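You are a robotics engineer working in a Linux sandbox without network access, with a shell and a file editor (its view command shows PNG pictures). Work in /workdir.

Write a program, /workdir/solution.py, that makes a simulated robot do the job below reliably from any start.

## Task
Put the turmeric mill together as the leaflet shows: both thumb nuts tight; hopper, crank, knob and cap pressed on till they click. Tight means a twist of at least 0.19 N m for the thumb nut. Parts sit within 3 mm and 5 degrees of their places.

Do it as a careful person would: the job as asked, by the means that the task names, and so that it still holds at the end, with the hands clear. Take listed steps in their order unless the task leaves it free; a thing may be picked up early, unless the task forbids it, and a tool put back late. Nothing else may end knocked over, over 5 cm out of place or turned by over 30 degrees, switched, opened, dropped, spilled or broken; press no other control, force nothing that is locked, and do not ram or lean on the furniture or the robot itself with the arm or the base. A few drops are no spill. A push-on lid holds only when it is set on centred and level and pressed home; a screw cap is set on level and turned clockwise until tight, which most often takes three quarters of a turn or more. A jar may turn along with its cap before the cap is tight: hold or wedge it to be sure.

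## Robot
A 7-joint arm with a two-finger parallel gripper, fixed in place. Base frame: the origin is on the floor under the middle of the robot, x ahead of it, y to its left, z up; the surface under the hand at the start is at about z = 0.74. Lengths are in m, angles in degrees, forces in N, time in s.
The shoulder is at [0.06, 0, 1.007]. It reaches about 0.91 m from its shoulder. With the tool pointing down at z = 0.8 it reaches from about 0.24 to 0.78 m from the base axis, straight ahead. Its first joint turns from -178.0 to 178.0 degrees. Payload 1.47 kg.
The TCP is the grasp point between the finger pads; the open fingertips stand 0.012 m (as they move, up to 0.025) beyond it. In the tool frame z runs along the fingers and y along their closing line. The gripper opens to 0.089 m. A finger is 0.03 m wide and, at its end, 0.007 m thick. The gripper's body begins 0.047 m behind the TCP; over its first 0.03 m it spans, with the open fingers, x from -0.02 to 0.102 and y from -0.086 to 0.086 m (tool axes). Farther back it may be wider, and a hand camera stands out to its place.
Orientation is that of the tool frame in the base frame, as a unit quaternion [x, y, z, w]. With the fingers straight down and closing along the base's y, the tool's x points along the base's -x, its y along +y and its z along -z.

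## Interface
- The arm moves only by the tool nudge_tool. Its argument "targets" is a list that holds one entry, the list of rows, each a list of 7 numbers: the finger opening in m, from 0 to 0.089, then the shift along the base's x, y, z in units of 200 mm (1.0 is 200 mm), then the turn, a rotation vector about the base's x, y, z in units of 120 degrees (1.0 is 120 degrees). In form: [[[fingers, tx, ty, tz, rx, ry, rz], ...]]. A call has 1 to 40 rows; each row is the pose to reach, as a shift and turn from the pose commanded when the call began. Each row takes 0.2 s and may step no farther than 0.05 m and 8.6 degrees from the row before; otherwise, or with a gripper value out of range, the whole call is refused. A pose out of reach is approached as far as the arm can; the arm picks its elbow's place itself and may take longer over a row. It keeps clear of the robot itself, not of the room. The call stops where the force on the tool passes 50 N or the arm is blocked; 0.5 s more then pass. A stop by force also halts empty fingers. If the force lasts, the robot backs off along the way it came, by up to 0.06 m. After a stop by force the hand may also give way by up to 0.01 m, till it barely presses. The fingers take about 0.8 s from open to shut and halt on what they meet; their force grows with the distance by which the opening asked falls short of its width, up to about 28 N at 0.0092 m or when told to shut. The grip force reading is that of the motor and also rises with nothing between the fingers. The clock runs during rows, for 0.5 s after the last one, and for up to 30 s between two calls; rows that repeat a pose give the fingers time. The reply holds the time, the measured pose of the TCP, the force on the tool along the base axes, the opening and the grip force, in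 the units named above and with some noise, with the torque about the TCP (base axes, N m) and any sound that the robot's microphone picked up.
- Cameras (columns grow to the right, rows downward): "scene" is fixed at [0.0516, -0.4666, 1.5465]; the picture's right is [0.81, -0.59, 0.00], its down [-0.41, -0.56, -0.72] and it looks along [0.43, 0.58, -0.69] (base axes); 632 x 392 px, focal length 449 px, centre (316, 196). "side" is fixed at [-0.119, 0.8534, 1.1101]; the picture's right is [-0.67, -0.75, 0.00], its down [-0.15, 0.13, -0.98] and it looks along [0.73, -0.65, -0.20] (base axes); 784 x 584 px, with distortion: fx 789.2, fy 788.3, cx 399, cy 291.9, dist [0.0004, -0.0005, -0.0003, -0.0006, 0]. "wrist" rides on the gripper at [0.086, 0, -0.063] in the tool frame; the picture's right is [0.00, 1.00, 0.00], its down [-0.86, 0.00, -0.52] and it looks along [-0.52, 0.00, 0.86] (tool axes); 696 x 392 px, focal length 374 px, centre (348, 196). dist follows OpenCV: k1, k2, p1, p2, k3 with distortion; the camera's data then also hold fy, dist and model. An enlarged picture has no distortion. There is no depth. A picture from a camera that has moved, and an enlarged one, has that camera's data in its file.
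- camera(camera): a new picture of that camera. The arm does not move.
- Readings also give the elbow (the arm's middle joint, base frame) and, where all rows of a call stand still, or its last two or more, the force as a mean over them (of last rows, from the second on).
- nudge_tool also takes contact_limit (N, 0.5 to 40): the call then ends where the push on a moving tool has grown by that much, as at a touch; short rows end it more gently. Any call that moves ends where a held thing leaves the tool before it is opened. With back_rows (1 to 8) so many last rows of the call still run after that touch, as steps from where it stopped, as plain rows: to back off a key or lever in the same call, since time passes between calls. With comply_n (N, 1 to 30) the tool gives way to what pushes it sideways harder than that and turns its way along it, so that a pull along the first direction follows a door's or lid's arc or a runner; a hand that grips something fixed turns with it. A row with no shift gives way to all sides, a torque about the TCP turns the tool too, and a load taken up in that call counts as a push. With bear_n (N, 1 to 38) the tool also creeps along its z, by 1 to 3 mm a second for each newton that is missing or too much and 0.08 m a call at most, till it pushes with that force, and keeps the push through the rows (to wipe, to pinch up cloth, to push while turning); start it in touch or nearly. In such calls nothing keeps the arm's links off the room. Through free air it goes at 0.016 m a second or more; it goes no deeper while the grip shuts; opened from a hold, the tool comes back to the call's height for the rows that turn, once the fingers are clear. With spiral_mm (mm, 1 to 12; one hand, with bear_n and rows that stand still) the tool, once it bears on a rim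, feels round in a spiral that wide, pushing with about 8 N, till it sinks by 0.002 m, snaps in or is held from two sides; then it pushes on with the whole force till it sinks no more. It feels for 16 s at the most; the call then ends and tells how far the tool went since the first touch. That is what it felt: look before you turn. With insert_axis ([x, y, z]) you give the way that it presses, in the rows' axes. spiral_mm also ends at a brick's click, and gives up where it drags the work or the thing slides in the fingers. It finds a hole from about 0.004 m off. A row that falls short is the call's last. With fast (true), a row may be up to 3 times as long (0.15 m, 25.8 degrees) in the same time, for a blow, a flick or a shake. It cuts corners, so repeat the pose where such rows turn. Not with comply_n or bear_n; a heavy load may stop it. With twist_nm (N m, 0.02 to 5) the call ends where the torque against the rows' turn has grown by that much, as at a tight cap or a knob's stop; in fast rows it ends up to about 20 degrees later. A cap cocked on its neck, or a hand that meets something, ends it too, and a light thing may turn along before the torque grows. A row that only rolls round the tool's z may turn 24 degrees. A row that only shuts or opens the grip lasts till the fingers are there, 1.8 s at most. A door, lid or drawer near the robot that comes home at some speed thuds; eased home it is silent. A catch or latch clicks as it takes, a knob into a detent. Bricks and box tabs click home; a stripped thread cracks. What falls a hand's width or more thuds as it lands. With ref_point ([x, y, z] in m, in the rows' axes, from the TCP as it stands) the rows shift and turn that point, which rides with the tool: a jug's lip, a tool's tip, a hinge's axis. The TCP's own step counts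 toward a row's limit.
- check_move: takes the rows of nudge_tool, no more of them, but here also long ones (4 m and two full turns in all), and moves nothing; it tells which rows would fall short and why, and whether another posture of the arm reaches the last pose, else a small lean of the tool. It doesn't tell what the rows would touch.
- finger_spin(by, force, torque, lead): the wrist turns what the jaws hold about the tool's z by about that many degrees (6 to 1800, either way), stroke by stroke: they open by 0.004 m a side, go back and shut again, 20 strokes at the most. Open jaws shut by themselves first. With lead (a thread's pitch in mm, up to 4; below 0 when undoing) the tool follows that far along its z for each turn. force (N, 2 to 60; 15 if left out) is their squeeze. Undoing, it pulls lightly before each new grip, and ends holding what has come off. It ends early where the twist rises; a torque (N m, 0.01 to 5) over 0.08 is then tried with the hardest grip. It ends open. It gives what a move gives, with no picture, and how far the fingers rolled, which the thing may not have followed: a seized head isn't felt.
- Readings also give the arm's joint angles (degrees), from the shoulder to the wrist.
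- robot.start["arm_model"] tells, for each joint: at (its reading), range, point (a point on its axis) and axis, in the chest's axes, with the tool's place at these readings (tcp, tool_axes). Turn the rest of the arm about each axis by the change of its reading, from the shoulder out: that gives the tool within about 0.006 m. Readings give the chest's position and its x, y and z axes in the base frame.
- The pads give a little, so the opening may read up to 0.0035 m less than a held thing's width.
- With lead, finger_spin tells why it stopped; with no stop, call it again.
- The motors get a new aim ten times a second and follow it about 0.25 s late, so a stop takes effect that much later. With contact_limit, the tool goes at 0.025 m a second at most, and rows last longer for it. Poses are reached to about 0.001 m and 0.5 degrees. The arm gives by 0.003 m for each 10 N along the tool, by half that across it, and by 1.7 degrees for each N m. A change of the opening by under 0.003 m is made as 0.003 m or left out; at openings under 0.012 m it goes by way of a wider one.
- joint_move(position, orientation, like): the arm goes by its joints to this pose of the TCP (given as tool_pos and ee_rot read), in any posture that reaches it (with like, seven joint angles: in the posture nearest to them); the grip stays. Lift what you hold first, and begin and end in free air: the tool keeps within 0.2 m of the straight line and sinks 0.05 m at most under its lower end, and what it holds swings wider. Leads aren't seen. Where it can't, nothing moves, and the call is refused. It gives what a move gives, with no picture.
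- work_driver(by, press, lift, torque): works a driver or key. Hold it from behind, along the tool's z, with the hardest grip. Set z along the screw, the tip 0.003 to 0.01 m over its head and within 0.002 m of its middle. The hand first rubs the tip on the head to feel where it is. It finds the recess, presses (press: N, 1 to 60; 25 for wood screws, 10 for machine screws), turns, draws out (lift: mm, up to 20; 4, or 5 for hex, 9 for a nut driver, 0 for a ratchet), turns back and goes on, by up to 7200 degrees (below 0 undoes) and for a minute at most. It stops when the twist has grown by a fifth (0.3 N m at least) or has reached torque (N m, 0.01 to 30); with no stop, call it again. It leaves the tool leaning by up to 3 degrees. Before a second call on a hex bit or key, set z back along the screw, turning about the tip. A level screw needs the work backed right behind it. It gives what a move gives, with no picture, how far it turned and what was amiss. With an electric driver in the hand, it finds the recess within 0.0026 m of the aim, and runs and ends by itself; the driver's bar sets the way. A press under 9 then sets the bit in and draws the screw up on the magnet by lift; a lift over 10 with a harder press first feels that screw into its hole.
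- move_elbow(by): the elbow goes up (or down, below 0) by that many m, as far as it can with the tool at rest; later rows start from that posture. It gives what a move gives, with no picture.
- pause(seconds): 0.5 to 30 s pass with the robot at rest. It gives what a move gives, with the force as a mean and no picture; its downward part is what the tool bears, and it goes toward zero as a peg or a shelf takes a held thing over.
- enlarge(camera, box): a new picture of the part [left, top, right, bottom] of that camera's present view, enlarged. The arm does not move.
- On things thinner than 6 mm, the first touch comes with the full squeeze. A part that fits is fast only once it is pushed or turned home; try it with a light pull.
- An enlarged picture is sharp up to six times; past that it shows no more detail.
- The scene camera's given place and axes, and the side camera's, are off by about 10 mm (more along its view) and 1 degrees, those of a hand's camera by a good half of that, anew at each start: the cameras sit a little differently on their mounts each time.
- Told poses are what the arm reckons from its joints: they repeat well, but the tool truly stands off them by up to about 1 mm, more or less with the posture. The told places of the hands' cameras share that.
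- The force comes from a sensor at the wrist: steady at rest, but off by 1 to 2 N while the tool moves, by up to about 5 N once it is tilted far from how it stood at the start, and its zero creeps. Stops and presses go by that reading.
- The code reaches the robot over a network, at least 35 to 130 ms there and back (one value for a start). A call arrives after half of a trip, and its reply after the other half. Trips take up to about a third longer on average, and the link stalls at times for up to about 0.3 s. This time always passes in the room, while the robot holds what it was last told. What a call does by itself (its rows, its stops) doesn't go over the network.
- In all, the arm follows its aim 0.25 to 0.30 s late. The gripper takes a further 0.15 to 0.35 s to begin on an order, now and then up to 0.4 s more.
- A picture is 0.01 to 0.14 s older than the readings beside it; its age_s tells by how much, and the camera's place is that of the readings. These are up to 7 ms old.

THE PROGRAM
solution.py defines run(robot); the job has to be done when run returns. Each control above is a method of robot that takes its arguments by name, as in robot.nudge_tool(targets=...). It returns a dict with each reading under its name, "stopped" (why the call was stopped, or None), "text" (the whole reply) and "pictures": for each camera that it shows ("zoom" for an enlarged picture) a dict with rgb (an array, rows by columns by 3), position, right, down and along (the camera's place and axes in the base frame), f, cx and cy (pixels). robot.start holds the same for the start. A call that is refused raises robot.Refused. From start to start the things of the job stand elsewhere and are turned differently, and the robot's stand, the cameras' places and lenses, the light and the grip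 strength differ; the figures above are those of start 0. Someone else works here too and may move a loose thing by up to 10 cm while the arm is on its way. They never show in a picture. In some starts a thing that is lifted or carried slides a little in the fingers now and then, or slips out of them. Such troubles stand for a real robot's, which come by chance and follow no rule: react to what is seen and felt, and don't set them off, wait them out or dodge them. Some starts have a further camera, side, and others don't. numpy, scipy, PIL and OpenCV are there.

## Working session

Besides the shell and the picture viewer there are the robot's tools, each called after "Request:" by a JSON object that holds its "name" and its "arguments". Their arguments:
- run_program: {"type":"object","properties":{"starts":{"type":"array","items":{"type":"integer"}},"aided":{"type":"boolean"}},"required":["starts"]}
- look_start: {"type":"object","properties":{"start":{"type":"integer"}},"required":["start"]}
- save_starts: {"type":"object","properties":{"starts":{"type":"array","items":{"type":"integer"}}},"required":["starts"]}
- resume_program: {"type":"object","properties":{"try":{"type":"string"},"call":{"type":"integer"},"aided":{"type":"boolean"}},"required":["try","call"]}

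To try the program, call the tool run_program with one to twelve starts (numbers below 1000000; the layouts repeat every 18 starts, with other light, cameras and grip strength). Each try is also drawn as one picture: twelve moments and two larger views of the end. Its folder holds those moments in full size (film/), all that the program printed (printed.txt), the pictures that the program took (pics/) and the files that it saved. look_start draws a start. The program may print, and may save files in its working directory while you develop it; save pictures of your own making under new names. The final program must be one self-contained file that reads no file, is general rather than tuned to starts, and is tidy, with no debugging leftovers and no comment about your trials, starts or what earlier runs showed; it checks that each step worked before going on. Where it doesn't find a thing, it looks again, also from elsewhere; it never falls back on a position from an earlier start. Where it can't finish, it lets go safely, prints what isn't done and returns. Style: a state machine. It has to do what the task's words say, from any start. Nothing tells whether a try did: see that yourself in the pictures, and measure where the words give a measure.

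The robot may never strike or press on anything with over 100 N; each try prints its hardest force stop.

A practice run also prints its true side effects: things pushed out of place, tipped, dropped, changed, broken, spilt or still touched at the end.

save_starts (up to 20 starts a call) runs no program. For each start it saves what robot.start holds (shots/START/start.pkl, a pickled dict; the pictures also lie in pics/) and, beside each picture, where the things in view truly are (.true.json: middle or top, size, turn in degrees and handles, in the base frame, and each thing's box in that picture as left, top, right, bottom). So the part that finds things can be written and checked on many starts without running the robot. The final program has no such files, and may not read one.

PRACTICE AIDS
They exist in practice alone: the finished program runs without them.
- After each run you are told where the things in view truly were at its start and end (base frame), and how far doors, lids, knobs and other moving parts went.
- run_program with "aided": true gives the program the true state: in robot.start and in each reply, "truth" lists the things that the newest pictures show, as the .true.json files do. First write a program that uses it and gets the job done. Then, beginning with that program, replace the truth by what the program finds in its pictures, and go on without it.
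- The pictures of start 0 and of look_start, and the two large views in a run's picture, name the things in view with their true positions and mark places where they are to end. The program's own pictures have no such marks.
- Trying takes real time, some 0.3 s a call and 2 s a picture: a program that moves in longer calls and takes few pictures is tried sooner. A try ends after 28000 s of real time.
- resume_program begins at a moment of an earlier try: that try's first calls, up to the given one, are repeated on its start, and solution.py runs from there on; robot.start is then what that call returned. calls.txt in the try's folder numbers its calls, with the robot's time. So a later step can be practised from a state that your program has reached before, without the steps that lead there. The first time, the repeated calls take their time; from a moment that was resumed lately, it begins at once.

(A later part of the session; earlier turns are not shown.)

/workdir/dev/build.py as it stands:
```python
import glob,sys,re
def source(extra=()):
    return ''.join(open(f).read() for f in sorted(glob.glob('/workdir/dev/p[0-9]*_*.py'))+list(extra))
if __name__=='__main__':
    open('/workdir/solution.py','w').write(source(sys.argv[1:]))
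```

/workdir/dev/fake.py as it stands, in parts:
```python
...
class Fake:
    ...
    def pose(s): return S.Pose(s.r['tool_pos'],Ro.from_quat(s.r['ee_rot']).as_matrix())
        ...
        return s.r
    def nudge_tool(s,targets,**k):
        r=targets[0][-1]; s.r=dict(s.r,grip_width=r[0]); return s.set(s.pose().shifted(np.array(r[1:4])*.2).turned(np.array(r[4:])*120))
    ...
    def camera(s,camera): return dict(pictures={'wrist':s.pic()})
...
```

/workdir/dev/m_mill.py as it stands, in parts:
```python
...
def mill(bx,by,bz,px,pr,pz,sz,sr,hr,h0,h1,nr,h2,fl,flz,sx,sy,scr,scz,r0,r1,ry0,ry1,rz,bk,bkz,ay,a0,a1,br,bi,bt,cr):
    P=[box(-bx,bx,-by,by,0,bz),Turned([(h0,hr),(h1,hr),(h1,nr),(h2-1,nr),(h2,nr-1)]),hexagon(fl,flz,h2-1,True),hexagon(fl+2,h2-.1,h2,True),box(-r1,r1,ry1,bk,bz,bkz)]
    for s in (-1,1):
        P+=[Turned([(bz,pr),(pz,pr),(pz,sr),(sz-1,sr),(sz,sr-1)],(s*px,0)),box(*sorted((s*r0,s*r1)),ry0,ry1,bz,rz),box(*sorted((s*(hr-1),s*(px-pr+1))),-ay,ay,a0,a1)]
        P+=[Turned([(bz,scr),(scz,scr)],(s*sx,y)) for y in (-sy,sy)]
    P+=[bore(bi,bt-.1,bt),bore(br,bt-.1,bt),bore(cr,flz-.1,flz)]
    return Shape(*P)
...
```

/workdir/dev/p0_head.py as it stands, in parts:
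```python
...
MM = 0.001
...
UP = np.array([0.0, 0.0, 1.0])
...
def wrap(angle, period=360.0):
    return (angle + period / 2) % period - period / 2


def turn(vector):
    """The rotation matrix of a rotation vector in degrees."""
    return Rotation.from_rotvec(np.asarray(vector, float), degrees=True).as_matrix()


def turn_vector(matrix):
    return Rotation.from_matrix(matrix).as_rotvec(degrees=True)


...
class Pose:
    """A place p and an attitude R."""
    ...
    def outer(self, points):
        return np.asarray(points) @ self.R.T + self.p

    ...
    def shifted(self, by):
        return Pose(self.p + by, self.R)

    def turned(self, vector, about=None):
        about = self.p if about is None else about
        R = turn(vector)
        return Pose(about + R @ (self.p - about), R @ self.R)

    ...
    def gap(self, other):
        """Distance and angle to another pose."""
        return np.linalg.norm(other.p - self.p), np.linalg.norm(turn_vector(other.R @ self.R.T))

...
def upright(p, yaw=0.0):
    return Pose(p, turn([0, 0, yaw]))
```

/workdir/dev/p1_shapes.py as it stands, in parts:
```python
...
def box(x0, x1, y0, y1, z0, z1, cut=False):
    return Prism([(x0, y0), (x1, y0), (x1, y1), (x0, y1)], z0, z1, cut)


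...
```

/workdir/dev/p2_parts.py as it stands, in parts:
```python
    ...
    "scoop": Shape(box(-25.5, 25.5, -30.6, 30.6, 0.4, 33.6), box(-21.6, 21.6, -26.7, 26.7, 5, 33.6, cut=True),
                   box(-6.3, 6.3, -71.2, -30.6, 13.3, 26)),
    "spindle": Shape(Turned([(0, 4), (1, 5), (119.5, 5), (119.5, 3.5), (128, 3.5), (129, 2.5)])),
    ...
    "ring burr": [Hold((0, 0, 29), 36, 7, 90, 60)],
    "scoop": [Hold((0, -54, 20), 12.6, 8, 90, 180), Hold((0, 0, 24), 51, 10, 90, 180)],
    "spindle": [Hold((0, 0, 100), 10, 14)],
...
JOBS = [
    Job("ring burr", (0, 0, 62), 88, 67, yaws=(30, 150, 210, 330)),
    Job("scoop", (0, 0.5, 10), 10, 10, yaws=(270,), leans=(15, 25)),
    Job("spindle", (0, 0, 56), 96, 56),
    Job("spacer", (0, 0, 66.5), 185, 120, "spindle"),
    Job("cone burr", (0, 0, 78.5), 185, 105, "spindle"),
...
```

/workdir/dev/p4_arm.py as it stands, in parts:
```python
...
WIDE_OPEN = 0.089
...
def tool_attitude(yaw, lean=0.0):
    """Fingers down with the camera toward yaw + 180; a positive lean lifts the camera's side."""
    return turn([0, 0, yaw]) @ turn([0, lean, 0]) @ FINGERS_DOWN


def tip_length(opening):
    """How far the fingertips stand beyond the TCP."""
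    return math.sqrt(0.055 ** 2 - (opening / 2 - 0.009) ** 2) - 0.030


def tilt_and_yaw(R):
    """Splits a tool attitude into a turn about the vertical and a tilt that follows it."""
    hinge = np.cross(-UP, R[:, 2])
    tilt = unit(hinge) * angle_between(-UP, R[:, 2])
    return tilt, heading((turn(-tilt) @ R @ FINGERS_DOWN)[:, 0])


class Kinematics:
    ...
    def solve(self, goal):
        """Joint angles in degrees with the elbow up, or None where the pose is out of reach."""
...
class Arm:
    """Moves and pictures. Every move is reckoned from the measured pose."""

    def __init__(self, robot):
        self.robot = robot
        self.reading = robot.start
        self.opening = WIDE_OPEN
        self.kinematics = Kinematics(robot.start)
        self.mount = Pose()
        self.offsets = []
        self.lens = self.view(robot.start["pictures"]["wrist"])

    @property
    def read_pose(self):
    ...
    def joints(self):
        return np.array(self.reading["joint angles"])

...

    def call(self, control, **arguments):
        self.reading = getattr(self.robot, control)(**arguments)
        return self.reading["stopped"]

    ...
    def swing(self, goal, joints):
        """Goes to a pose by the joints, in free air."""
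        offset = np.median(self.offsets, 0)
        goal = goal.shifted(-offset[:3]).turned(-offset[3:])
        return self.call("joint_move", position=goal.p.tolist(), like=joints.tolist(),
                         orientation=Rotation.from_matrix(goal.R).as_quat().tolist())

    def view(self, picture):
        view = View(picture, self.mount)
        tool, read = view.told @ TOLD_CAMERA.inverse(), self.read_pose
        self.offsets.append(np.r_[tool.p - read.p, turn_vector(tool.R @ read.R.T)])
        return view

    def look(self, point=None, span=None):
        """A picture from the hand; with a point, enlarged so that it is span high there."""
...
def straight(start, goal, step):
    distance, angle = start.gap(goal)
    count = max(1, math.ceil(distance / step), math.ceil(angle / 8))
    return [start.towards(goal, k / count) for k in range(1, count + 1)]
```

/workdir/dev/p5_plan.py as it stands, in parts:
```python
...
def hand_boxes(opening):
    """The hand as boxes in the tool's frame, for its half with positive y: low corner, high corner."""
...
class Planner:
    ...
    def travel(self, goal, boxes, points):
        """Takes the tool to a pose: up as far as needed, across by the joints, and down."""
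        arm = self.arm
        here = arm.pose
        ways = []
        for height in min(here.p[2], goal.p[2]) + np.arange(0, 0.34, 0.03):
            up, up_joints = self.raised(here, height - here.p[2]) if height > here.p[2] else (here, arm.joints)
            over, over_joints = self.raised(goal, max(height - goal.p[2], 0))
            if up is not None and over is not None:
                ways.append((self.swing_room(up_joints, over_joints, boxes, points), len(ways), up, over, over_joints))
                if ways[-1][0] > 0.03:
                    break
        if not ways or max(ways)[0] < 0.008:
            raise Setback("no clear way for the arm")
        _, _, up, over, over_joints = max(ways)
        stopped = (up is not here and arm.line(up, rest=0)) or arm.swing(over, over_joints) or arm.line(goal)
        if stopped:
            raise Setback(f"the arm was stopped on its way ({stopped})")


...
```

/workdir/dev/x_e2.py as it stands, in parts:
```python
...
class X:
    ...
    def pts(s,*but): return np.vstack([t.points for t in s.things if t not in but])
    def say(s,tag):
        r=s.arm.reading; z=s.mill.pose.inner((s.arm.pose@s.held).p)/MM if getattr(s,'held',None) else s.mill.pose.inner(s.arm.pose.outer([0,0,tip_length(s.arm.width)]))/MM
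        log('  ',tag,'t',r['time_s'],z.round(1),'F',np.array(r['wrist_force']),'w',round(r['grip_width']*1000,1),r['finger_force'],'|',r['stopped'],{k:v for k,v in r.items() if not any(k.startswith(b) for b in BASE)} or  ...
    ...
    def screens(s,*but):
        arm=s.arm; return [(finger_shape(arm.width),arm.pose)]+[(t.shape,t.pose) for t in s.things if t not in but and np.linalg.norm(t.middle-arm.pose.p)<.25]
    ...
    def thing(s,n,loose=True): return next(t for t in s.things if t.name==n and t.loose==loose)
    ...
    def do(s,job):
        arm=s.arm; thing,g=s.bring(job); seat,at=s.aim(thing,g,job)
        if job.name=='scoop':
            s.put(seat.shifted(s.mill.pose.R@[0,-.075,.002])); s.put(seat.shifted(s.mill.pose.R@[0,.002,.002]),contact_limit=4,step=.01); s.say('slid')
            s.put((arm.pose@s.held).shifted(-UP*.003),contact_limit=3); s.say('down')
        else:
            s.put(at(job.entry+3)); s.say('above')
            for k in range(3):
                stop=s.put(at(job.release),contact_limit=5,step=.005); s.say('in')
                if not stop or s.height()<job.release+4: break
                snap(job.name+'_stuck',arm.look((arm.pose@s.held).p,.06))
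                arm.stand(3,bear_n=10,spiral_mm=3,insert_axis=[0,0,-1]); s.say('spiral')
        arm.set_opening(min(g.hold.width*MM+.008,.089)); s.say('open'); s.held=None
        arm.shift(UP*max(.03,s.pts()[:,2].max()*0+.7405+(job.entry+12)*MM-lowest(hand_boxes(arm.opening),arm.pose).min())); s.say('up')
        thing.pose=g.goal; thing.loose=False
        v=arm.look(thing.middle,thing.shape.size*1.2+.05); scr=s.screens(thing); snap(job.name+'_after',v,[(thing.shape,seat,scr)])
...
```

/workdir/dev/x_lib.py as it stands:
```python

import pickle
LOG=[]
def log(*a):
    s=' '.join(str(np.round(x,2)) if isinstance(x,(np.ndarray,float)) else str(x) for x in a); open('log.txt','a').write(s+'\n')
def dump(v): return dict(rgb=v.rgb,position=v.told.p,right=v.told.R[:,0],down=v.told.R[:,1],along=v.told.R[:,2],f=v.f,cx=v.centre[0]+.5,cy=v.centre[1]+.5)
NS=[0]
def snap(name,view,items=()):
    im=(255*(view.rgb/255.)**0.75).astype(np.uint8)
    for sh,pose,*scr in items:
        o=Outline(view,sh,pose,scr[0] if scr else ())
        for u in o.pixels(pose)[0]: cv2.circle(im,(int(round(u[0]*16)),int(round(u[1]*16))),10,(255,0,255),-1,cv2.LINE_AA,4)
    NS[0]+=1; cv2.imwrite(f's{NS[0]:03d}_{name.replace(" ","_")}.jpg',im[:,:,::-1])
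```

View /workdir/pics/m1.png

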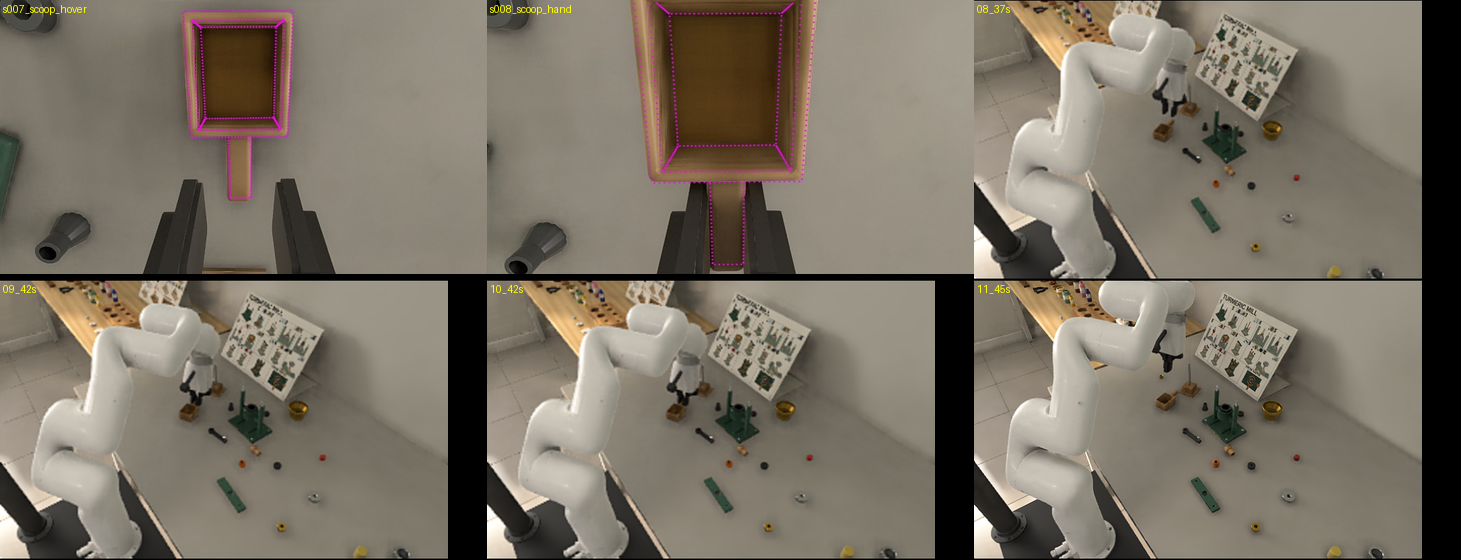

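```bash
cd /workdir && cat > dev/x_t.py <<'E'

def run(robot):
    arm=Arm(robot); np.set_printoptions(suppress=True)
    def rows(ds,**k):
        arm.call('nudge_tool',targets=[[[.089,*(np.array(d)*MM/.2),0,0,0] for d in ds]],**k)
    for yaw,lean in((-90,0),(90,10)):
        goal=Pose([.55,-.1,.95],tool_attitude(yaw,lean)); up=goal.shifted(UP*.06)
        arm.swing(up,arm.kinematics.solve(up)); aim=up.p.copy()
        def rep(tag): log(tag,arm.reading['time_s'],(arm.pose.p-aim)/MM,turn_vector(arm.pose.R@goal.R.T))
        def mv(d,n=1,rest=0,**k):
            nonlocal aim
            d=np.array(d,float); rows([d*(i+1)/n for i in range(n)]+[d]*rest,**k); aim=aim+d*MM; rep(f'mv {d} n{n} r{rest} {k}')
        def wait(n=2):
            for _ in range(n): arm.call('pause',seconds=.5); rep('   wait')
        rep('swing'); mv([0,0,-60],2,1); wait(3)
        mv([1,0,-10],1,1); wait()
        mv([0,1,0],1,1); wait(1)
        mv([0,-.5,0],1,1); wait(1)
        mv([.4,0,0],1,1); wait(1)
        for k in range(4): mv([0,0,-3],1,0,contact_limit=5)
        mv([0,0,-20],4,0,contact_limit=5); wait()
        mv([0,0,20],2,0); wait()
        for k in range(3): mv([0,0,-3],3,0)
        wait(1)
E
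python3 dev/build.py dev/x_lib.py dev/x_t.py
```

```text
(no output)
```

Request:
{"name": "run_program", "arguments": {"starts": [0]}}

```text
start 0: the program ran to its end; ended at 67 s after 56 calls; force stops 0; side effects: none; picture: runs/014_start0/film.png
truly, at the start (base frame, m): catch scoop middle [0.491, 0.313, 0.757], turned 116.0 degrees; six-sided ring burr middle [0.75, 0.221, 0.757], turned 54.0 degrees; mill spindle middle [0.64, 0.37, 0.808], turned -66.0 degrees; brass spacer middle [0.593, 0.512, 0.746], turned -42.0 degrees; cone burr middle [0.622, 0.242, 0.753], turned 93.0 degrees; feed auger middle [0.483, 0.004, 0.75], turned 173.0 degrees; bearing bridge middle [0.388, -0.062, 0.745], turned 84.0 degrees; flanged bush middle [0.431, -0.23, 0.749], turned 44.0 degrees; fineness ring middle [0.58, -0.215, 0.745], turned 170.0 degrees; brass hopper middle [0.799, 0.068, 0.762], turned 54.0 degrees; thumb nut middle [0.707, 0.135, 0.747], turned -96.0 degrees; thumb nut middle [0.569, -0.069, 0.747], turned 69.0 degrees; mill crank middle [0.496, 0.154, 0.752], turned -82.0 degrees; crank knob middle [0.553, 0.019, 0.753], turned -95.0 degrees; red spindle cap middle [0.714, -0.131, 0.747], turned 6.0 degrees
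truly, at the end (base frame, m): catch scoop middle [0.491, 0.313, 0.757], turned 116.0 degrees; six-sided ring burr middle [0.75, 0.221, 0.757], turned 54.0 degrees; mill spindle middle [0.64, 0.37, 0.808], turned -66.0 degrees; brass spacer middle [0.593, 0.512, 0.746], turned -42.0 degrees; cone burr middle [0.622, 0.242, 0.753], turned 93.0 degrees; feed auger middle [0.483, 0.004, 0.75], turned 173.0 degrees; bearing bridge middle [0.388, -0.062, 0.745], turned 84.0 degrees; flanged bush middle [0.431, -0.23, 0.749], turned 44.0 degrees; fineness ring middle [0.58, -0.215, 0.745], turned 170.0 degrees; brass hopper middle [0.799, 0.068, 0.762], turned 54.0 degrees; thumb nut middle [0.707, 0.135, 0.747], turned -96.0 degrees; thumb nut middle [0.569, -0.069, 0.747], turned 69.0 degrees; mill crank middle [0.496, 0.154, 0.752], turned -82.0 degrees; crank knob middle [0.553, 0.019, 0.753], turned -95.0 degrees; red spindle cap middle [0.714, -0.131, 0.747], turned 6.0 degrees; lemon scent wick middle [0.538, -0.4, 0.758], turned -90.0 degrees
```

```bash
cd /workdir && d=$(ls -d runs/*_start0 | tail -1); cat $d/log.txt | cut -c1-220
```

```text
swing 2.7 [-0.35  1.5   0.14] [-0.24 -0.03 -0.1 ]
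mv [  0.   0. -60.] n2 r1 {} 4.7 [ 0.05 -0.4   0.04] [-0.24 -0.03 -0.1 ]
   wait 5.8 [ 0.15 -0.2   0.04] [-0.24 -0.03 -0.1 ]
   wait 7.0 [ 0.15 -0.2   0.04] [-0.24 -0.03 -0.1 ]
   wait 8.1 [ 0.15 -0.2   0.04] [-0.24 -0.03 -0.1 ]
mv [  1.   0. -10.] n1 r1 {} 9.1 [-0.15  0.   -0.16] [-0.16  0.05 -0.1 ]
   wait 10.2 [-0.05  0.   -0.16] [-0.24 -0.03 -0.1 ]
   wait 11.3 [-0.05  0.1  -0.16] [-0.24 -0.03 -0.1 ]
mv [0. 1. 0.] n1 r1 {} 12.4 [ 0.45 -0.3  -0.06] [-0.24 -0.03 -0.1 ]
   wait 13.5 [ 0.35 -0.3  -0.06] [-0.24 -0.03 -0.1 ]
mv [ 0.  -0.5  0. ] n1 r1 {} 14.5 [ 0.35  0.2  -0.06] [-0.24 -0.03 -0.1 ]
   wait 15.6 [ 0.35  0.2  -0.06] [-0.24 -0.03 -0.1 ]
mv [0.4 0.  0. ] n1 r1 {} 16.7 [-0.05  0.2  -0.06] [-0.24 -0.03 -0.1 ]
   wait 17.8 [-0.05  0.2  -0.06] [-0.24 -0.03 -0.1 ]
mv [ 0.  0. -3.] n1 r0 {'contact_limit': 5} 18.6 [ 0.35  0.   -0.36] [-0.16  0.05 -0.1 ]
mv [ 0.  0. -3.] n1 r0 {'contact_limit': 5} 19.5 [0.05 0.2  0.54] [-0.16  0.05 -0.1 ]
mv [ 0.  0. -3.] n1 r0 {'contact_limit': 5} 20.3 [0.35 0.1  0.54] [-0.24 -0.03 -0.1 ]
mv [ 0.  0. -3.] n1 r0 {'contact_limit': 5} 21.2 [-0.05  0.2  -0.06] [-0.16  0.05 -0.1 ]
mv [  0.   0. -20.] n4 r0 {'contact_limit': 5} 22.6 [0.55 0.1  0.24] [-0.24 -0.03 -0.1 ]
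   wait 23.7 [0.45 0.1  0.24] [-0.24 -0.03 -0.1 ]
   wait 24.9 [0.45 0.1  0.24] [-0.24 -0.03 -0.1 ]
mv [ 0.  0. 20.] n2 r0 {} 25.9 [-0.35  0.1   0.34] [-0.24 -0.03 -0.1 ]
   wait 27.0 [-0.35  0.   -0.06] [-0.16  0.05 -0.1 ]
   wait 28.1 [-0.35  0.   -0.06] [-0.24 -0.03 -0.1 ]
mv [ 0.  0. -3.] n3 r0 {} 29.4 [ 0.05 -0.3   0.34] [-0.16  0.05 -0.1 ]
mv [ 0.  0. -3.] n3 r0 {} 30.6 [ 0.15 -0.1   0.04] [-0.16  0.05 -0.1 ]
mv [ 0.  0. -3.] n3 r0 {} 31.9 [ 0.15 -0.1   0.34] [-0.16  0.05 -0.1 ]
   wait 33.0 [ 0.25 -0.1   0.44] [-0.24 -0.03 -0.1 ]
swing 37.5 [ 0.15  0.5  -0.36] [-0.13  0.28 -0.05]
mv [  0.   0. -60.] n2 r1 {} 38.8 [-0.15 -0.6   0.24] [-0.05  0.2  -0.05]
   wait 39.9 [-0.15 -0.4   0.54] [-0.13  0.12 -0.04]
   wait 41.0 [-0.15 -0.4   0.44] [-0.13  0.12 -0.04]
   wait 42.1 [-0.15 -0.4   0.44] [-0.13  0.12 -0.04]
mv [  1.   0. -10.] n1 r1 {} 43.2 [ 0.25  0.1  -0.16] [-0.05  0.2  -0.05]
   wait 44.3 [0.35 0.1  0.04] [-0.13  0.12 -0.04]
   wait 45.4 [0.35 0.1  0.04] [-0.13  0.12 -0.04]
mv [0. 1. 0.] n1 r1 {} 46.4 [0.05 0.5  0.04] [-0.13  0.12 -0.04]
   wait 47.5 [0.15 0.4  0.04] [-0.13  0.12 -0.04]
mv [ 0.  -0.5  0. ] n1 r1 {} 48.6 [ 0.35 -0.3   0.14] [-0.13  0.12 -0.04]
   wait 49.7 [ 0.35 -0.2   0.14] [-0.13  0.12 -0.04]
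mv [0.4 0.  0. ] n1 r1 {} 50.7 [-0.05 -0.2   0.14] [-0.13  0.12 -0.04]
   wait 51.9 [-0.05 -0.2   0.14] [-0.13  0.12 -0.04]
mv [ 0.  0. -3.] n1 r0 {'contact_limit': 5} 52.7 [ 0.35  0.5  -0.36] [-0.05  0.2  -0.05]
mv [ 0.  0. -3.] n1 r0 {'contact_limit': 5} 53.6 [ 0.55  0.4  -0.06] [-0.13  0.12 -0.04]
mv [ 0.  0. -3.] n1 r0 {'contact_limit': 5} 54.4 [ 0.05 -0.5   0.04] [-0.13  0.12 -0.04]
mv [ 0.  0. -3.] n1 r0 {'contact_limit': 5} 55.3 [ 0.25 -0.5   0.14] [-0.13  0.12 -0.04]
mv [  0.   0. -20.] n4 r0 {'contact_limit': 5} 56.7 [0.65 0.   0.04] [-0.13  0.12 -0.04]
   wait 57.8 [0.55 0.1  0.34] [-0.13  0.12 -0.04]
   wait 58.9 [0.55 0.1  0.24] [-0.13  0.12 -0.04]
mv [ 0.  0. 20.] n2 r0 {} 60.0 [-0.25  0.    0.54] [-0.13  0.12 -0.04]
   wait 61.1 [-0.25 -0.2   0.14] [-0.13  0.12 -0.04]
   wait 62.2 [-0.25 -0.2   0.24] [-0.13  0.12 -0.04]
mv [ 0.  0. -3.] n3 r0 {} 63.5 [ 0.05  0.   -0.06] [-0.13  0.12 -0.04]
mv [ 0.  0. -3.] n3 r0 {} 64.7 [ 0.35 -0.1  -0.16] [-0.13  0.12 -0.04]
mv [ 0.  0. -3.] n3 r0 {} 66.0 [0.45 0.   0.24] [-0.13  0.12 -0.04]
   wait 67.1 [0.55 0.   0.44] [-0.13  0.12 -0.04]
```

```bash
cd /workdir && python3 - <<'E'
s=open('/workdir/dev/p4_arm.py').read()
s=s.replace('''    """Moves and pictures. Every move is reckoned from the measured pose."""''','''    """Moves and pictures. Rows count from the pose last commanded, which is kept as aim."""''')
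s=s.replace('''        self.lens = self.view(robot.start["pictures"]["wrist"])
''','''        self.lens = self.view(robot.start["pictures"]["wrist"])
        self.aim = self.pose
''')
a=s.index('    def call(self'); b=s.index('    def view(self')
s=s[:a]+'''    def call(self, control, aim=None, **arguments):
        """Runs a control that should end at aim. Returns why it stopped, if it did."""
        self.reading = getattr(self.robot, control)(**arguments)
        stopped = self.reading["stopped"]
        give = (2.5 + 0.4 * np.linalg.norm(self.force)) * MM
        self.aim = self.pose if aim is None or stopped or self.pose.gap(aim)[0] > give else aim
        return stopped

    def send(self, poses, **options):
        """Runs through the poses, one a row."""
        for first in range(0, len(poses), 40):
            batch, origin = poses[first:first + 40], self.aim
            rows = [[self.opening, *(pose.p - origin.p) / 0.2, *turn_vector(pose.R @ origin.R.T) / 120] for pose in batch]
            aim = None if "bear_n" in options else batch[-1]
            if self.call("nudge_tool", aim, targets=[np.array(rows).tolist()], **options) or self.aim is not aim:
                break
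        return self.reading["stopped"]

    def line(self, goal, step=0.03, rest=1, **options):
        """Goes straight to a pose."""
        return self.send(straight(self.aim, goal, step) + [goal] * rest, **options)

    def shift(self, by, **options):
        return self.line(self.aim.shifted(by), **options)

    def stand(self, rows=2, **options):
        return self.send([self.aim] * rows, **options)

    def set_opening(self, opening):
        self.opening = float(np.clip(opening, 0.0, WIDE_OPEN))
        self.stand(2)

    def swing(self, goal, joints):
        """Goes to a pose by the joints, in free air."""
        offset = np.median(self.offsets, 0)
        told = goal.shifted(-offset[:3]).turned(-offset[3:])
        return self.call("joint_move", goal, position=told.p.tolist(), like=joints.tolist(),
                         orientation=Rotation.from_matrix(told.R).as_quat().tolist())

'''+s[b:]
s=s.replace("give = (2.5 + 0.4","give = (4 + 0.4")
open('/workdir/dev/p4_arm.py','w').write(s)
s=open('/workdir/dev/p5_plan.py').read()
s=s.replace("here = arm.pose","here = arm.aim")
open('/workdir/dev/p5_plan.py','w').write(s)
s=open('/workdir/dev/x_e2.py').read()
s=s[:s.index('def run(robot)')]
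s=s.replace("(0, -54, 20), 12.6","(0, -54, 20), 14")
s=s.replace("contact_limit=5,step=.005); s.say('in')","contact_limit=8,step=.005); s.say('in')")
s=s.replace('''        arm.set_opening(min(g.hold.width*MM+.008,.089)); s.say('open')''','''        if job.name=='thumb nut':
            for k in range(5):
                arm.call('finger_spin',by=1800,force=15,torque=.3,lead=1); arm.opening=arm.width; s.say('spin')
                if arm.reading['stopped'] or 'tight' in arm.reading['text']: break
        if job.press is not None and job.name!='hopper': arm.stand(8,bear_n=20,insert_axis=[0,0,-1]); s.say('bear')
        arm.set_opening(min(g.hold.width*MM+.008,.089)); s.say('open')''')
s+='''        if job.press is not None:
            top=seat.outer([0,0,{'crank':.0117}.get(job.name,thing.shape.high[2])]); arm.set_opening(job.press*MM)
            R=tool_attitude(s.mill.pose.yaw+(180 if abs(wrap(tilt_and_yaw(arm.aim.R)[1]-s.mill.pose.yaw))>90 else 0))
            tool=Pose(top+UP*tip_length(arm.opening),R); s.pl.travel(tool.shifted(UP*.03),hand_boxes(arm.opening),s.pts())
            arm.line(tool.shifted(-UP*.003),contact_limit=3,step=.005); s.say('touch')
            arm.stand(10,bear_n=38); s.say('press'); arm.shift(UP*.015); 
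            arm.line(tool.shifted(-UP*.003),contact_limit=3,step=.002); s.say('touch'); arm.shift(UP*.04)
            snap(job.name+'_pressed',arm.look(thing.middle,thing.shape.size*1.2+.05),[(thing.shape,seat,s.screens(thing))])
    def refind(s,job):
        arm=s.arm; arm.set_opening(.089); thing=s.thing(job.name); s.held=None; arm.shift(UP*.05)
        T=s.robot.camera(camera='scene')['truth']+s.robot.camera(camera='wrist')['truth']
        T=[t for t in T if t['name'].endswith(job.name)]; log('truth',T)
        t=min(T,key=lambda t:t['centre'][2]); x,y,z=t['centre']; w=t['yaw']; n=job.name
        if n=='knob': thing.pose=Pose([x,y,.7535],turn([0,0,w])@turn([0,90,0]))@Pose([0,0,-.019]); return True
        if t['tilt']>3 or z>.77: return False
        p=upright([x,y,0.7405],w)
        if n=='scoop': p=p@Pose([0,.02,0])
        if n=='crank': p=p@Pose([-.0315,0,0])
        thing.pose=p; return True
def run(robot):
    np.set_printoptions(suppress=True)
    s=X(robot)
    for job in JOBS:
        for k in range(3):
            try: s.do(job); break
            except Setback as e:
                log('SETBACK',e)
                if not s.refind(job): return
'''
open('/workdir/dev/x_e2.py','w').write(s)
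s=open('/workdir/dev/p2_parts.py').read()
s=s.replace("(0, -54, 20), 12.6","(0, -54, 20), 14").replace("box(-6.3, 6.3, -71.2, -30.6, 13.3, 26)","box(-6.7, 6.7, -71.5, -30.6, 13.3, 26)")
open('/workdir/dev/p2_parts.py','w').write(s)
E
python3 dev/build.py dev/x_lib.py dev/x_e2.py;  python3 dev/fake.py; grep -E "grip|shift|SETB" /tmp/fk/log.txt
```

```text
ring burr grip 150 10 30 room 1.52
scoop grip 270 15 270 room 11.65
spindle grip 210 0 0 room 29.1
spacer grip 225 10 0 room 5.11
cone burr grip 225 0 0 room 5.11
auger grip 180 0 0 room 7.61
hopper grip 180 10 0 room 9.11
bridge grip 0 0 0 room 9.11
bush grip 150 0 0 room 2.02
thumb nut grip 120 0 0 room 6.24
shift to [ 0.68 -0.03  0.74] 0 315 20
thumb nut grip 120 0 0 room 6.24
thumb nut grip 120 0 0 room 6.24
fineness ring grip 165 0 0 room 8.46
crank grip 0 0 0 room 2.11
cap grip 165 0 0 room 3.34
knob grip 360.0 -35 90 room 9.3
```

Request:
{"name": "run_program", "arguments": {"starts": [0], "aided": true}}

```text
start 0: the program ran to its end; ended at 885 s after 404 calls; force stops 0; side effects: none; picture: runs/015_start0/film.png
truly, at the start (base frame, m): catch scoop middle [0.491, 0.313, 0.757], turned 116.0 degrees; six-sided ring burr middle [0.75, 0.221, 0.757], turned 54.0 degrees; mill spindle middle [0.64, 0.37, 0.808], turned -66.0 degrees; brass spacer middle [0.593, 0.512, 0.746], turned -42.0 degrees; cone burr middle [0.622, 0.242, 0.753], turned 93.0 degrees; feed auger middle [0.483, 0.004, 0.75], turned 173.0 degrees; bearing bridge middle [0.388, -0.062, 0.745], turned 84.0 degrees; flanged bush middle [0.431, -0.23, 0.749], turned 44.0 degrees; fineness ring middle [0.58, -0.215, 0.745], turned 170.0 degrees; brass hopper middle [0.799, 0.068, 0.762], turned 54.0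 degrees; thumb nut middle [0.707, 0.135, 0.747], turned -96.0 degrees; thumb nut middle [0.569, -0.069, 0.747], turned 69.0 degrees; mill crank middle [0.496, 0.154, 0.752], turned -82.0 degrees; crank knob middle [0.553, 0.019, 0.753], turned -95.0 degrees; red spindle cap middle [0.714, -0.131, 0.747], turned 6.0 degrees
truly, at the end (base frame, m): catch scoop middle [0.508, 0.105, 0.757], turned -79.0 degrees; six-sided ring burr middle [0.618, 0.124, 0.819], turned 150.0 degrees; mill spindle middle [0.616, 0.12, 0.861], turned -4.0 degrees; brass spacer middle [0.618, 0.124, 0.814], turned 5.0 degrees; cone burr middle [0.617, 0.122, 0.834], turned 142.0 degrees; feed auger middle [0.617, 0.12, 0.857], turned -96.0 degrees; bearing bridge middle [0.386, -0.062, 0.745], turned 90.0 degrees; flanged bush middle [0.616, 0.118, 0.876], turned 155.0 degrees; fineness ring middle [0.616, 0.117, 0.89], turned -82.0 degrees; brass hopper middle [0.618, 0.125, 0.842], turned 143.0 degrees; thumb nut middle [0.618, 0.175, 0.891], turned 55.0 degrees; thumb nut middle [0.618, 0.075, 0.891], turned -142.0 degrees; mill crank middle [0.617, 0.084, 0.913], turned -87.0 degrees; crank knob middle [0.516, 0.06, 0.753], turned -170.0 degrees; red spindle cap middle [0.699, 0.006, 0.749], turned -101.0 degrees; spindle holder middle [0.64, 0.37, 0.755], turned -66.0 degrees
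```

```bash
cd /workdir && d=$(ls -d runs/*_start0 | tail -1); cat $d/log.txt | grep -v -E "  (down|lifted|up|open|hover) " | sed 's/the commanded pose.*measured one//; s/the commanded pose.*tool got//' | cut -c1-250
```

```text
ring burr grip 150 10 30 room 1.52
  found [ 0.06 -0.99  0.21] [ 0.   0.  -0.3] 0.93
   shut t 10.7 [-95.9 131.1   0.2] F [-0.2  0.6  0.2] w 36.0 27.7 | None  
  inhand [-0.24  0.12 -0.17] [-0.    0.21  0.01] 0.87
  inhand [ 0.14 -0.28  0.41] [ 0.04  0.06 -0.01] 0.93
  mill [-0.15 -0.12  0.09] -89.96 0.71
   above t 20.3 [ 0.1 -0.8 91. ] F [-0.6  0.  -1.6] w 36.0 28.3 | None  
   in t 22.1 [-0.3 -0.6 66.4] F [-0.3  0.1 -1.2] w 36.0 28.0 | None  
scoop grip 270 15 270 room 11.65
  found [ 0.43 -0.51 -0.37] [ 0.    0.   -0.08] 0.49
   shut t 36.7 [-179.5 -145.5   -0.4] F [-0.2  0.4 -0.1] w 14.1 27.9 | None  
  inhand [-0.49 -0.09  1.47] [-0.32 -1.38 -0.34] 0.61
  inhand [ 0.62 -0.64 -0.3 ] [2.14 0.32 1.01] 0.57
  mill [0. 0. 0.] -90.0 0.0
   slid t 49.4 [  0.9 -70.2  11.6] F [-1.6  0.2  0.2] w 14.1 27.6 | stopped in row 2: the force on the tool changed by as much as was asked;   
spindle grip 210 0 0 room 29.1
  found [ 0.97 -0.38 -0.02] [ 0.19  0.01 -0.  ] 0.77
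   shut t 66.2 [-245.6   22.     4. ] F [ 0.3 -0.2  0.4] w 9.9 28.1 | None  
  inhand [-1.08 -0.52 -0.03] [ 0.21 -0.5  -0.01] 0.86
  inhand [-0.45  0.25  0.  ] [-0.23 -0.25  0.01] 0.77
  mill [-0.31 -0.13  0.16] -89.98 0.71
   above t 74.9 [-0.4 -0.7 98.9] F [-0.4 -0.1 -0.1] w 9.9 27.8 | None  
   in t 77.5 [ 0.3 -0.3 56. ] F [-0.1  0.1 -0.5] w 9.9 27.7 | None  
spacer grip 225 10 0 room 5.11
  found [ 0.72 -0.15  0.15] [0. 0. 0.] 0.93
   shut t 92.4 [-387.7  -25.3    0.1] F [-0.3  0.3  0.2] w 16.0 28.1 | None  
  inhand [-0.5  -0.37 -0.16] [-0.01 -2.21  0.  ] 0.83
  inhand [-0.02  0.3   0.04] [-0.4   0.32 -0.15] 0.84
  mill [ 0.12 -0.15  0.03] -89.92 0.69
  mate [-0.02 -0.01 56.09] [ -0.07  -0.25 185.09] 0.91
   above t 101.3 [ -0.4  -0.4 188. ] F [0.  0.4 0. ] w 16.0 28.2 | None  
   in t 105.0 [  0.3  -0.  120. ] F [-0.1  0.3 -0.3] w 16.0 28.6 | None  
cone burr grip 225 0 0 room 4.9
  found [ 0.42 -0.28 -0.11] [0. 0. 0.] 0.87
   shut t 120.3 [-117.5    3.5   -0.1] F [-0.3  0.4  0.1] w 16.0 27.5 | None  
  inhand [-0.03 -0.14  0.07] [-0.14  0.46 -0.  ] 0.87
  inhand [ 0.01  0.04 -0.05] [-0.23 -0.07  0.  ] 0.89
  mill [-0.09  0.15  0.18] -89.93 0.76
  mate [-0.03  0.1  56.11] [  0.27   0.   185.11] 0.81
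   above t 128.3 [  0.1  -0.5 187.9] F [ 0.3 -0.1 -0.6] w 16.0 28.0 | None  
   in t 132.6 [  0.3  -0.3 105.3] F [-0.4 -0.1 -0.5] w 16.0 27.7 | None  
auger grip 180 0 0 room 7.56
  found [ 0.49 -0.36 -0.15] [0. 0. 0.] 0.66
   shut t 147.6 [ 120.8 -135.4   -0.2] F [ 0.1  0.1 -0.2] w 20.8 27.2 | None  
  inhand [ 0.05 -0.63 -0.3 ] [0.97 0.17 0.01] 0.76
  inhand [ 0.33 -0.12 -0.29] [ 0.07  0.08 -0.  ] 0.74
  mill [-0.15  0.11  0.15] -89.94 0.73
  mate [-0.03  0.14 56.16] [  0.17  -0.15 185.16] 0.87
   above t 156.1 [  0.5  -0.6 188.8] F [-0.4  0.1  0.1] w 20.8 28.2 | None  
   in t 159.8 [  0.2  -0.  119. ] F [-1.  -0.2  0.1] w 20.8 27.9 | None  
hopper grip 180 10 0 room 8.98
  found [ 0.55 -0.84 -0.11] [0. 0. 0.] 0.75
   shut t 175.6 [ 57.3 180.6  -0.1] F [ 0.  -0.3  0.8] w 73.9 27.3 | None  
  inhand [-0.44 -0.18  0.03] [-0.04 -0.57 -0.  ] 0.72
  inhand [-0.45 -0.17 -0.42] [ 0.12 -0.17  0.03] 0.68
  mill [-0.26 -0.1   0.31] -89.98 0.68
   above t 185.2 [  0.2  -0.2 188.1] F [-0.8 -0.1 -0.8] w 73.9 28.2 | None  
   in t 190.1 [-0.  -0.2 88.4] F [-0.5  0.2 -0.7] w 73.9 28.3 | None  
   touch t 200.4 [ -0.2   0.3 125.4] F [-0.6  0.   1. ] w 64.3 0.2 | stopped in row 8: the force on the tool changed by as much as was asked;   
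   press t 203.6 [ -0.2   2.7 123.6] F [-12.8  -4.2  38.8] w 65.9 17.7 | None {'heard': 'snap'} 
   touch t 206.8 [ -0.2   1.9 124.3] F [-0.4 -0.1  0. ] w 63.7 0.1 | stopped in row 3: the held thing left the tool;   
bridge grip 0 0 0 room 8.98
  found [ 0.45 -0.98 -0.14] [ 0.    0.   -0.21] 0.64
   shut t 221.4 [ 187.1 -230.9   -0.1] F [-1.3  0.6  1.8] w 25.9 28.0 | None  
  inhand [0.32 0.03 0.05] [-0.07 -0.01 -0.06] 0.14
  inhand [-0.1  -0.04  0.  ] [ 0.05  0.06 -0.36] 0.29
  mill [-0.23 -0.05  0.45] -90.0 0.73
   above t 231.8 [ -0.1  -0.1 188.5] F [-0.8  0.5 -0.1] w 13.6 0.0 | None  
   in t 234.8 [ -0.1   0.  134.3] F [-0.6  0.1 -0.2] w 13.6 0.1 | None  
bush grip 150 0 0 room 2.02
  found [ 0.69 -0.17 -0.67] [0. 0. 0.] 0.91
   shut t 249.2 [ 354.4 -187.2   -0.7] F [-0.7  0.4 -0.2] w 22.1 28.0 | None  
  inhand [-0.84 -0.4   0.45] [-0.06 -0.44  0.01] 0.86
  inhand [-0.18  0.27  0.12] [-0.09 -0.4   0.  ] 0.85
  mill [-0.14  0.01  0.04] -90.03 0.72
  mate [-0.03  0.14 56.23] [  0.08  -0.15 185.23] 0.9
   above t 258.0 [  0.1  -0.4 187.6] F [-0.7  0.1 -0.3] w 22.1 28.6 | None  
   in t 261.0 [ -0.1  -0.5 134.9] F [-0.7  0.3 -0.1] w 22.1 27.5 | None  
thumb nut grip 120 0 0 room 6.24
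shift to [ 0.68 -0.03  0.74] 0 315 20
  found [ 1.43 -1.28 -0.16] [0. 0. 0.] 0.75
   shut t 275.7 [-9.4 89.4 -0.2] F [-0.4 -0.4  0.2] w 25.9 27.7 | None  
  inhand [ 0.81 -0.09  0.68] [-0.82  3.22 -0.33] 0.86
   set down t 284.2 [156.7  60.1  -0.4] F [-0.1 -0.4  1.8] w 25.9 27.9 | None  
thumb nut grip 120 0 0 room 6.24
  found [-0.77  1.17 -0.24] [0. 0. 0.] 0.65
   shut t 299.4 [155.5  59.4  -0.2] F [-0.4  0.1  0.6] w 25.6 27.9 | None  
  inhand [-0.03 -0.05  0.18] [-0.03  1.75 -0.  ] 0.9
  inhand [ 0.19 -0.04  0.07] [-0.05  0.11  0.  ] 0.88
  mill [-0.08  0.34  0.6 ] -89.96 0.66
   above t 309.2 [-50.4   0.2 161.5] F [-0.5 -0.3  0.3] w 25.6 27.5 | None  
   in t 310.7 [-50.   -0.  155.5] F [-0.4 -0.4  0. ] w 25.6 27.7 | stopped in row 4: the force on the tool changed by as much as was asked;   
   spiral t 313.4 [-49.5  -0.6 149. ] F [-0.6 -0.4  0.9] w 25.6 27.7 | stopped in row 3: it sank and bears again, or is held from two sides;  {'the tool went since the first touch': [-0.0003, -0.0006, -0.0067]} 
   in t 314.5 [-49.5  -0.5 149. ] F [-0.6 -0.2  0.9] w 25.6 28.0 | stopped in row 2: the force on the tool changed by as much as was asked;   
   spiral t 320.8 [-49.6  -0.4 148.7] F [-0.6  0.1  0.1] w 25.3 27.7 | stopped in row 3: it sank and bears again, or is held from two sides;  {'the tool went since the first touch': [-0.0004, -0.0001, -0.0003]} 
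   in t 321.9 [-49.6  -0.5 148.6] F [-0.2 -0.3  0. ] w 25.3 27.7 | stopped in row 2: the force on the tool changed by as much as was asked;   
   spiral t 333.1 [-49.7  -0.5 146.8] F [0.1 0.1 0.1] w 24.8 27.8 | stopped in row 3: it sank and bears again, or is held from two sides;  {'the tool went since the first touch': [-0.0002, 0.0003, -0.0018]} 
   spin t 398.9 [-49.5  -0.8 143.3] F [-0.2 -0.3 -0.1] w 37.1 0.1 | None {'fingers rolled': 1150.0, 'strokes': 7} 
   spin t 461.5 [-49.9  -0.2 140.7] F [-0.2 -0.2  0. ] w 36.0 0.1 | None {'fingers rolled': 880.0, 'strokes': 6} 
   spin t 486.7 [-50.   -0.2 140.2] F [-0.3 -0.1  0.5] w 36.0 0.1 | the twist at the wrist rose to the torque asked for {'fingers rolled': 139.0, 'strokes': 3} 
thumb nut grip 120 0 0 room 6.24
  found [ 0.27  0.72 -0.49] [0. 0. 0.] 0.69
   shut t 500.6 [192.1 -49.   -0.5] F [0.2 0.1 0.7] w 25.6 27.8 | None  
  inhand [ 0.18 -0.06  0.13] [-0.08  1.63 -0.01] 0.91
  inhand [-0.64 -0.07 -0.13] [-0.43  0.14  0.01] 0.9
  mill [-0.31 -0.36  0.34] -90.03 0.66
   above t 510.2 [ 49.7  -0.2 161.2] F [ 0.1 -0.2  0.1] w 25.6 28.6 | None  
   in t 511.6 [ 50.2  -0.3 156.5] F [-0.7 -0.5  0.6] w 25.6 28.0 | stopped in row 4: the force on the tool changed by as much as was asked;   
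   spiral t 516.0 [ 51.4  -0.7 149.4] F [-0.2 -0.2  0.5] w 25.6 28.3 | stopped in row 3: it sank and bears again, or is held from two sides;  {'the tool went since the first touch': [-0.0005, -0.0014, -0.007]} 
   in t 517.2 [ 51.4  -0.7 149.4] F [-0.4  0.   0.8] w 25.6 27.7 | stopped in row 3: the force on the tool changed by as much as was asked;   
   spiral t 531.3 [ 51.7  -0.4 147.4] F [-0.8  0.1  0.8] w 24.0 27.6 | stopped in row 3: it sank and bears again, or is held from two sides;  {'the tool went since the first touch': [-0.0003, -0.0008, -0.0022]} 
   in t 532.4 [ 51.9  -0.4 147.3] F [0.  0.  0.3] w 24.0 27.8 | stopped in row 2: the force on the tool changed by as much as was asked;   
   spin t 599.9 [ 50.2  -1.5 143.5] F [-0.4 -0.2 -0.1] w 37.1 0.1 | None {'fingers rolled': 1170.0, 'strokes': 7} 
   spin t 661.5 [ 50.5  -1.2 141.8] F [-0.1 -0.1  0. ] w 36.0 0.1 | None {'fingers rolled': 880.0, 'strokes': 6} 
   spin t 684.5 [ 50.9  -0.  141.1] F [-0.4  0.1  0.1] w 36.0 0.0 | the twist at the wrist rose to the torque asked for {'fingers rolled': 85.0, 'strokes': 3} 
fineness ring grip 165 0 0 room 8.46
  found [ 0.79 -1.23  0.63] [0. 0. 0.] 0.67
   shut t 698.8 [340.7 -38.2   0.6] F [-0.5 -0.1  0.1] w 35.5 28.1 | None  
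  inhand [ 0.78 -0.11  0.05] [-0.02  0.04  0.01] 0.75
  inhand [-0.77 -0.08 -0.59] [ 0.03 -0.47  0.01] 0.72
  mill [0.01 0.27 0.15] -90.02 0.71
  mate [-0.04  0.15 56.26] [  0.37  -0.31 185.26] 0.89
   above t 707.7 [ -0.5  -0.3 188.3] F [-0.2  0.1 -0.8] w 35.5 27.9 | None  
   in t 710.1 [ -0.6  -0.3 152.9] F [-0.2 -0.3 -0.8] w 35.5 27.8 | None  
crank grip 0 0 0 room 2.11
  found [ 0.3  -0.44  0.05] [0.   0.   0.46] 0.65
   shut t 725.5 [ -60.5 -127.4    0.1] F [-0.5  0.3 -0.2] w 22.1 27.7 | None  
  inhand [-0.44 -0.32  0.02] [-0.22  1.25 -0.02] 0.84
  inhand [0.29 0.14 0.22] [-0.13  0.67 -0.02] 0.78
  mill [-0.16  0.32  0.15] -90.03 0.73
  mate [-0.03  0.15 56.29] [  0.33  -0.06 185.29] 0.82
   above t 733.4 [ -0.2  -0.3 188. ] F [-0.1  0.2 -0.9] w 22.1 27.8 | None  
   in t 735.2 [  0.5   0.2 165.1] F [ 0.4 -0.8  1.1] w 22.1 27.9 | None  
   bear t 737.5 [ -1.7   3.1 164.2] F [-1.2 -0.1 18.9] w 22.1 27.7 | None  
   touch t 748.2 [ -0.6   0.4 177.4] F [-0.5  0.4  0.9] w 12.5 0.1 | stopped in row 8: the force on the tool changed by as much as was asked;   
   press t 750.8 [ -2.2   7.9 176.1] F [-2.3 -0.3 38.6] w 11.2 6.9 | None {'heard': 'snap'} 
   touch t 753.7 [ -0.9   4.6 176.5] F [-0.9  0.4  2.7] w 11.5 0.0 | stopped in row 3: the force on the tool changed by as much as was asked;   
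cap grip 165 0 0 room 3.34
  found [-0.03 -0.21 -0.22] [0. 0. 0.] 0.66
   shut t 767.0 [255.5  95.   -0.2] F [0.  0.1 0.3] w 17.6 27.6 | None  
  inhand [-1.13 -0.13 -0.03] [-0.33 -3.47  0.02] 0.68
  inhand [0.1  0.06 0.04] [ 0.08 -0.37  0.  ] 0.72
  mill [-0.01  0.03  0.25] -89.98 0.63
  mate [-0.05  0.11 56.3 ] [  0.72   1.3  185.29] 0.36
   above t 775.6 [  0.7   1.5 188.4] F [-0.5  0.5  0. ] w 17.6 27.7 | None  
   in t 777.1 [  0.4   3.3 185.1] F [-0.2  0.5  0.6] w 17.6 28.0 | stopped in row 4: the force on the tool changed by as much as was asked;   
   spiral t 794.5 [  1.1   2.3 184.7] F [-0.3 -0.1  7.8] w 17.6 27.3 | None {'the tool went since the first touch': [-0.0024, -0.0003, -0.0002]} 
   in t 795.7 [ -1.9   1.4 176. ] F [-0.6  1.4  7.7] w 17.6 27.7 | None  
   bear t 797.9 [ -2.7   4.6 172.6] F [-1.6  2.2 19.9] w 17.6 27.9 | None  
   touch t 808.5 [  0.3   0.5 187.6] F [-0.7  0.2 -0.1] w 0.0 20.4 | None  
   press t 811.2 [ -2.3   9.9 184. ] F [-0.5  0.7 37.8] w 0.0 19.9 | None  
   touch t 813.9 [ -0.3  -1.9 185.1] F [ 0.4 -0.4 17.1] w 0.0 20.8 | None  
knob grip 360.0 -35 90 room 9.3
  found [-0.5  -2.28  0.02] [-0.   -0.    0.65] 0.18
   shut t 827.5 [ 88.5 -64.8  13. ] F [-0.4 -0.1  0.4] w 24.8 25.4 | None  
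  inhand [-0.28 -0.57 -0.12] [ 0.53  0.18 -0.36] 0.27
SETBACK the arm was stopped on its way (stopped in row 7: the held thing left the tool; )
truth [{'name': 'crank knob', 'centre': [0.513, 0.074, 0.753], 'size': [0.026, 0.026, 0.038], 'yaw': -179.0, 'tilt': 90, 'foot_top_z': [0.735, 0.771]}, {'name': 'crank knob', 'centre': [0.513, 0.074, 0.753], 'size': [0.026, 0.026, 0.038], 'yaw': -179
knob grip 360.0 -35 90 room 9.3
  found [-0.96  0.18  0.01] [-0.    0.   -3.37] 0.12
   shut t 848.3 [ 49.9 -87.9  13. ] F [-0.2  0.6  0.9] w 14.1 0.0 | None  
  inhand [ 0.28 -0.22  0.37] [ 0.24 -0.79 -0.15] 0.18
  inhand [0. 0. 0.] [0.01 0.   0.01] 0.0
  mill [ 0.15  0.12 -0.21] -90.05 0.72
  mate [ -0.13  -0.23 164.23] [ 65.74  -4.26 188.43] 0.46
   above t 860.9 [ 65.4  -4.3 190.9] F [-0.3  0.1  0.2] w 14.1 0.0 | None  
   in t 862.5 [ 65.5  -4.  171.6] F [-0.6  0.3 -0.1] w 14.1 0.1 | None  
   bear t 864.8 [ 65.6  -4.7 123.7] F [-0.4  0.4  0.3] w 14.1 0.1 | None  
   touch t 876.5 [ 66.    0.2 206.7] F [-0.3  0.1  0.5] w 0.0 22.1 | None  
   press t 879.2 [ 70.2   6.4 179.1] F [-6.5 -5.3 35.1] w 0.0 22.0 | None  
   touch t 883.9 [ 61.3  -5.1 194.3] F [-0.4  0.3 -0.3] w 0.0 22.2 | None  
```

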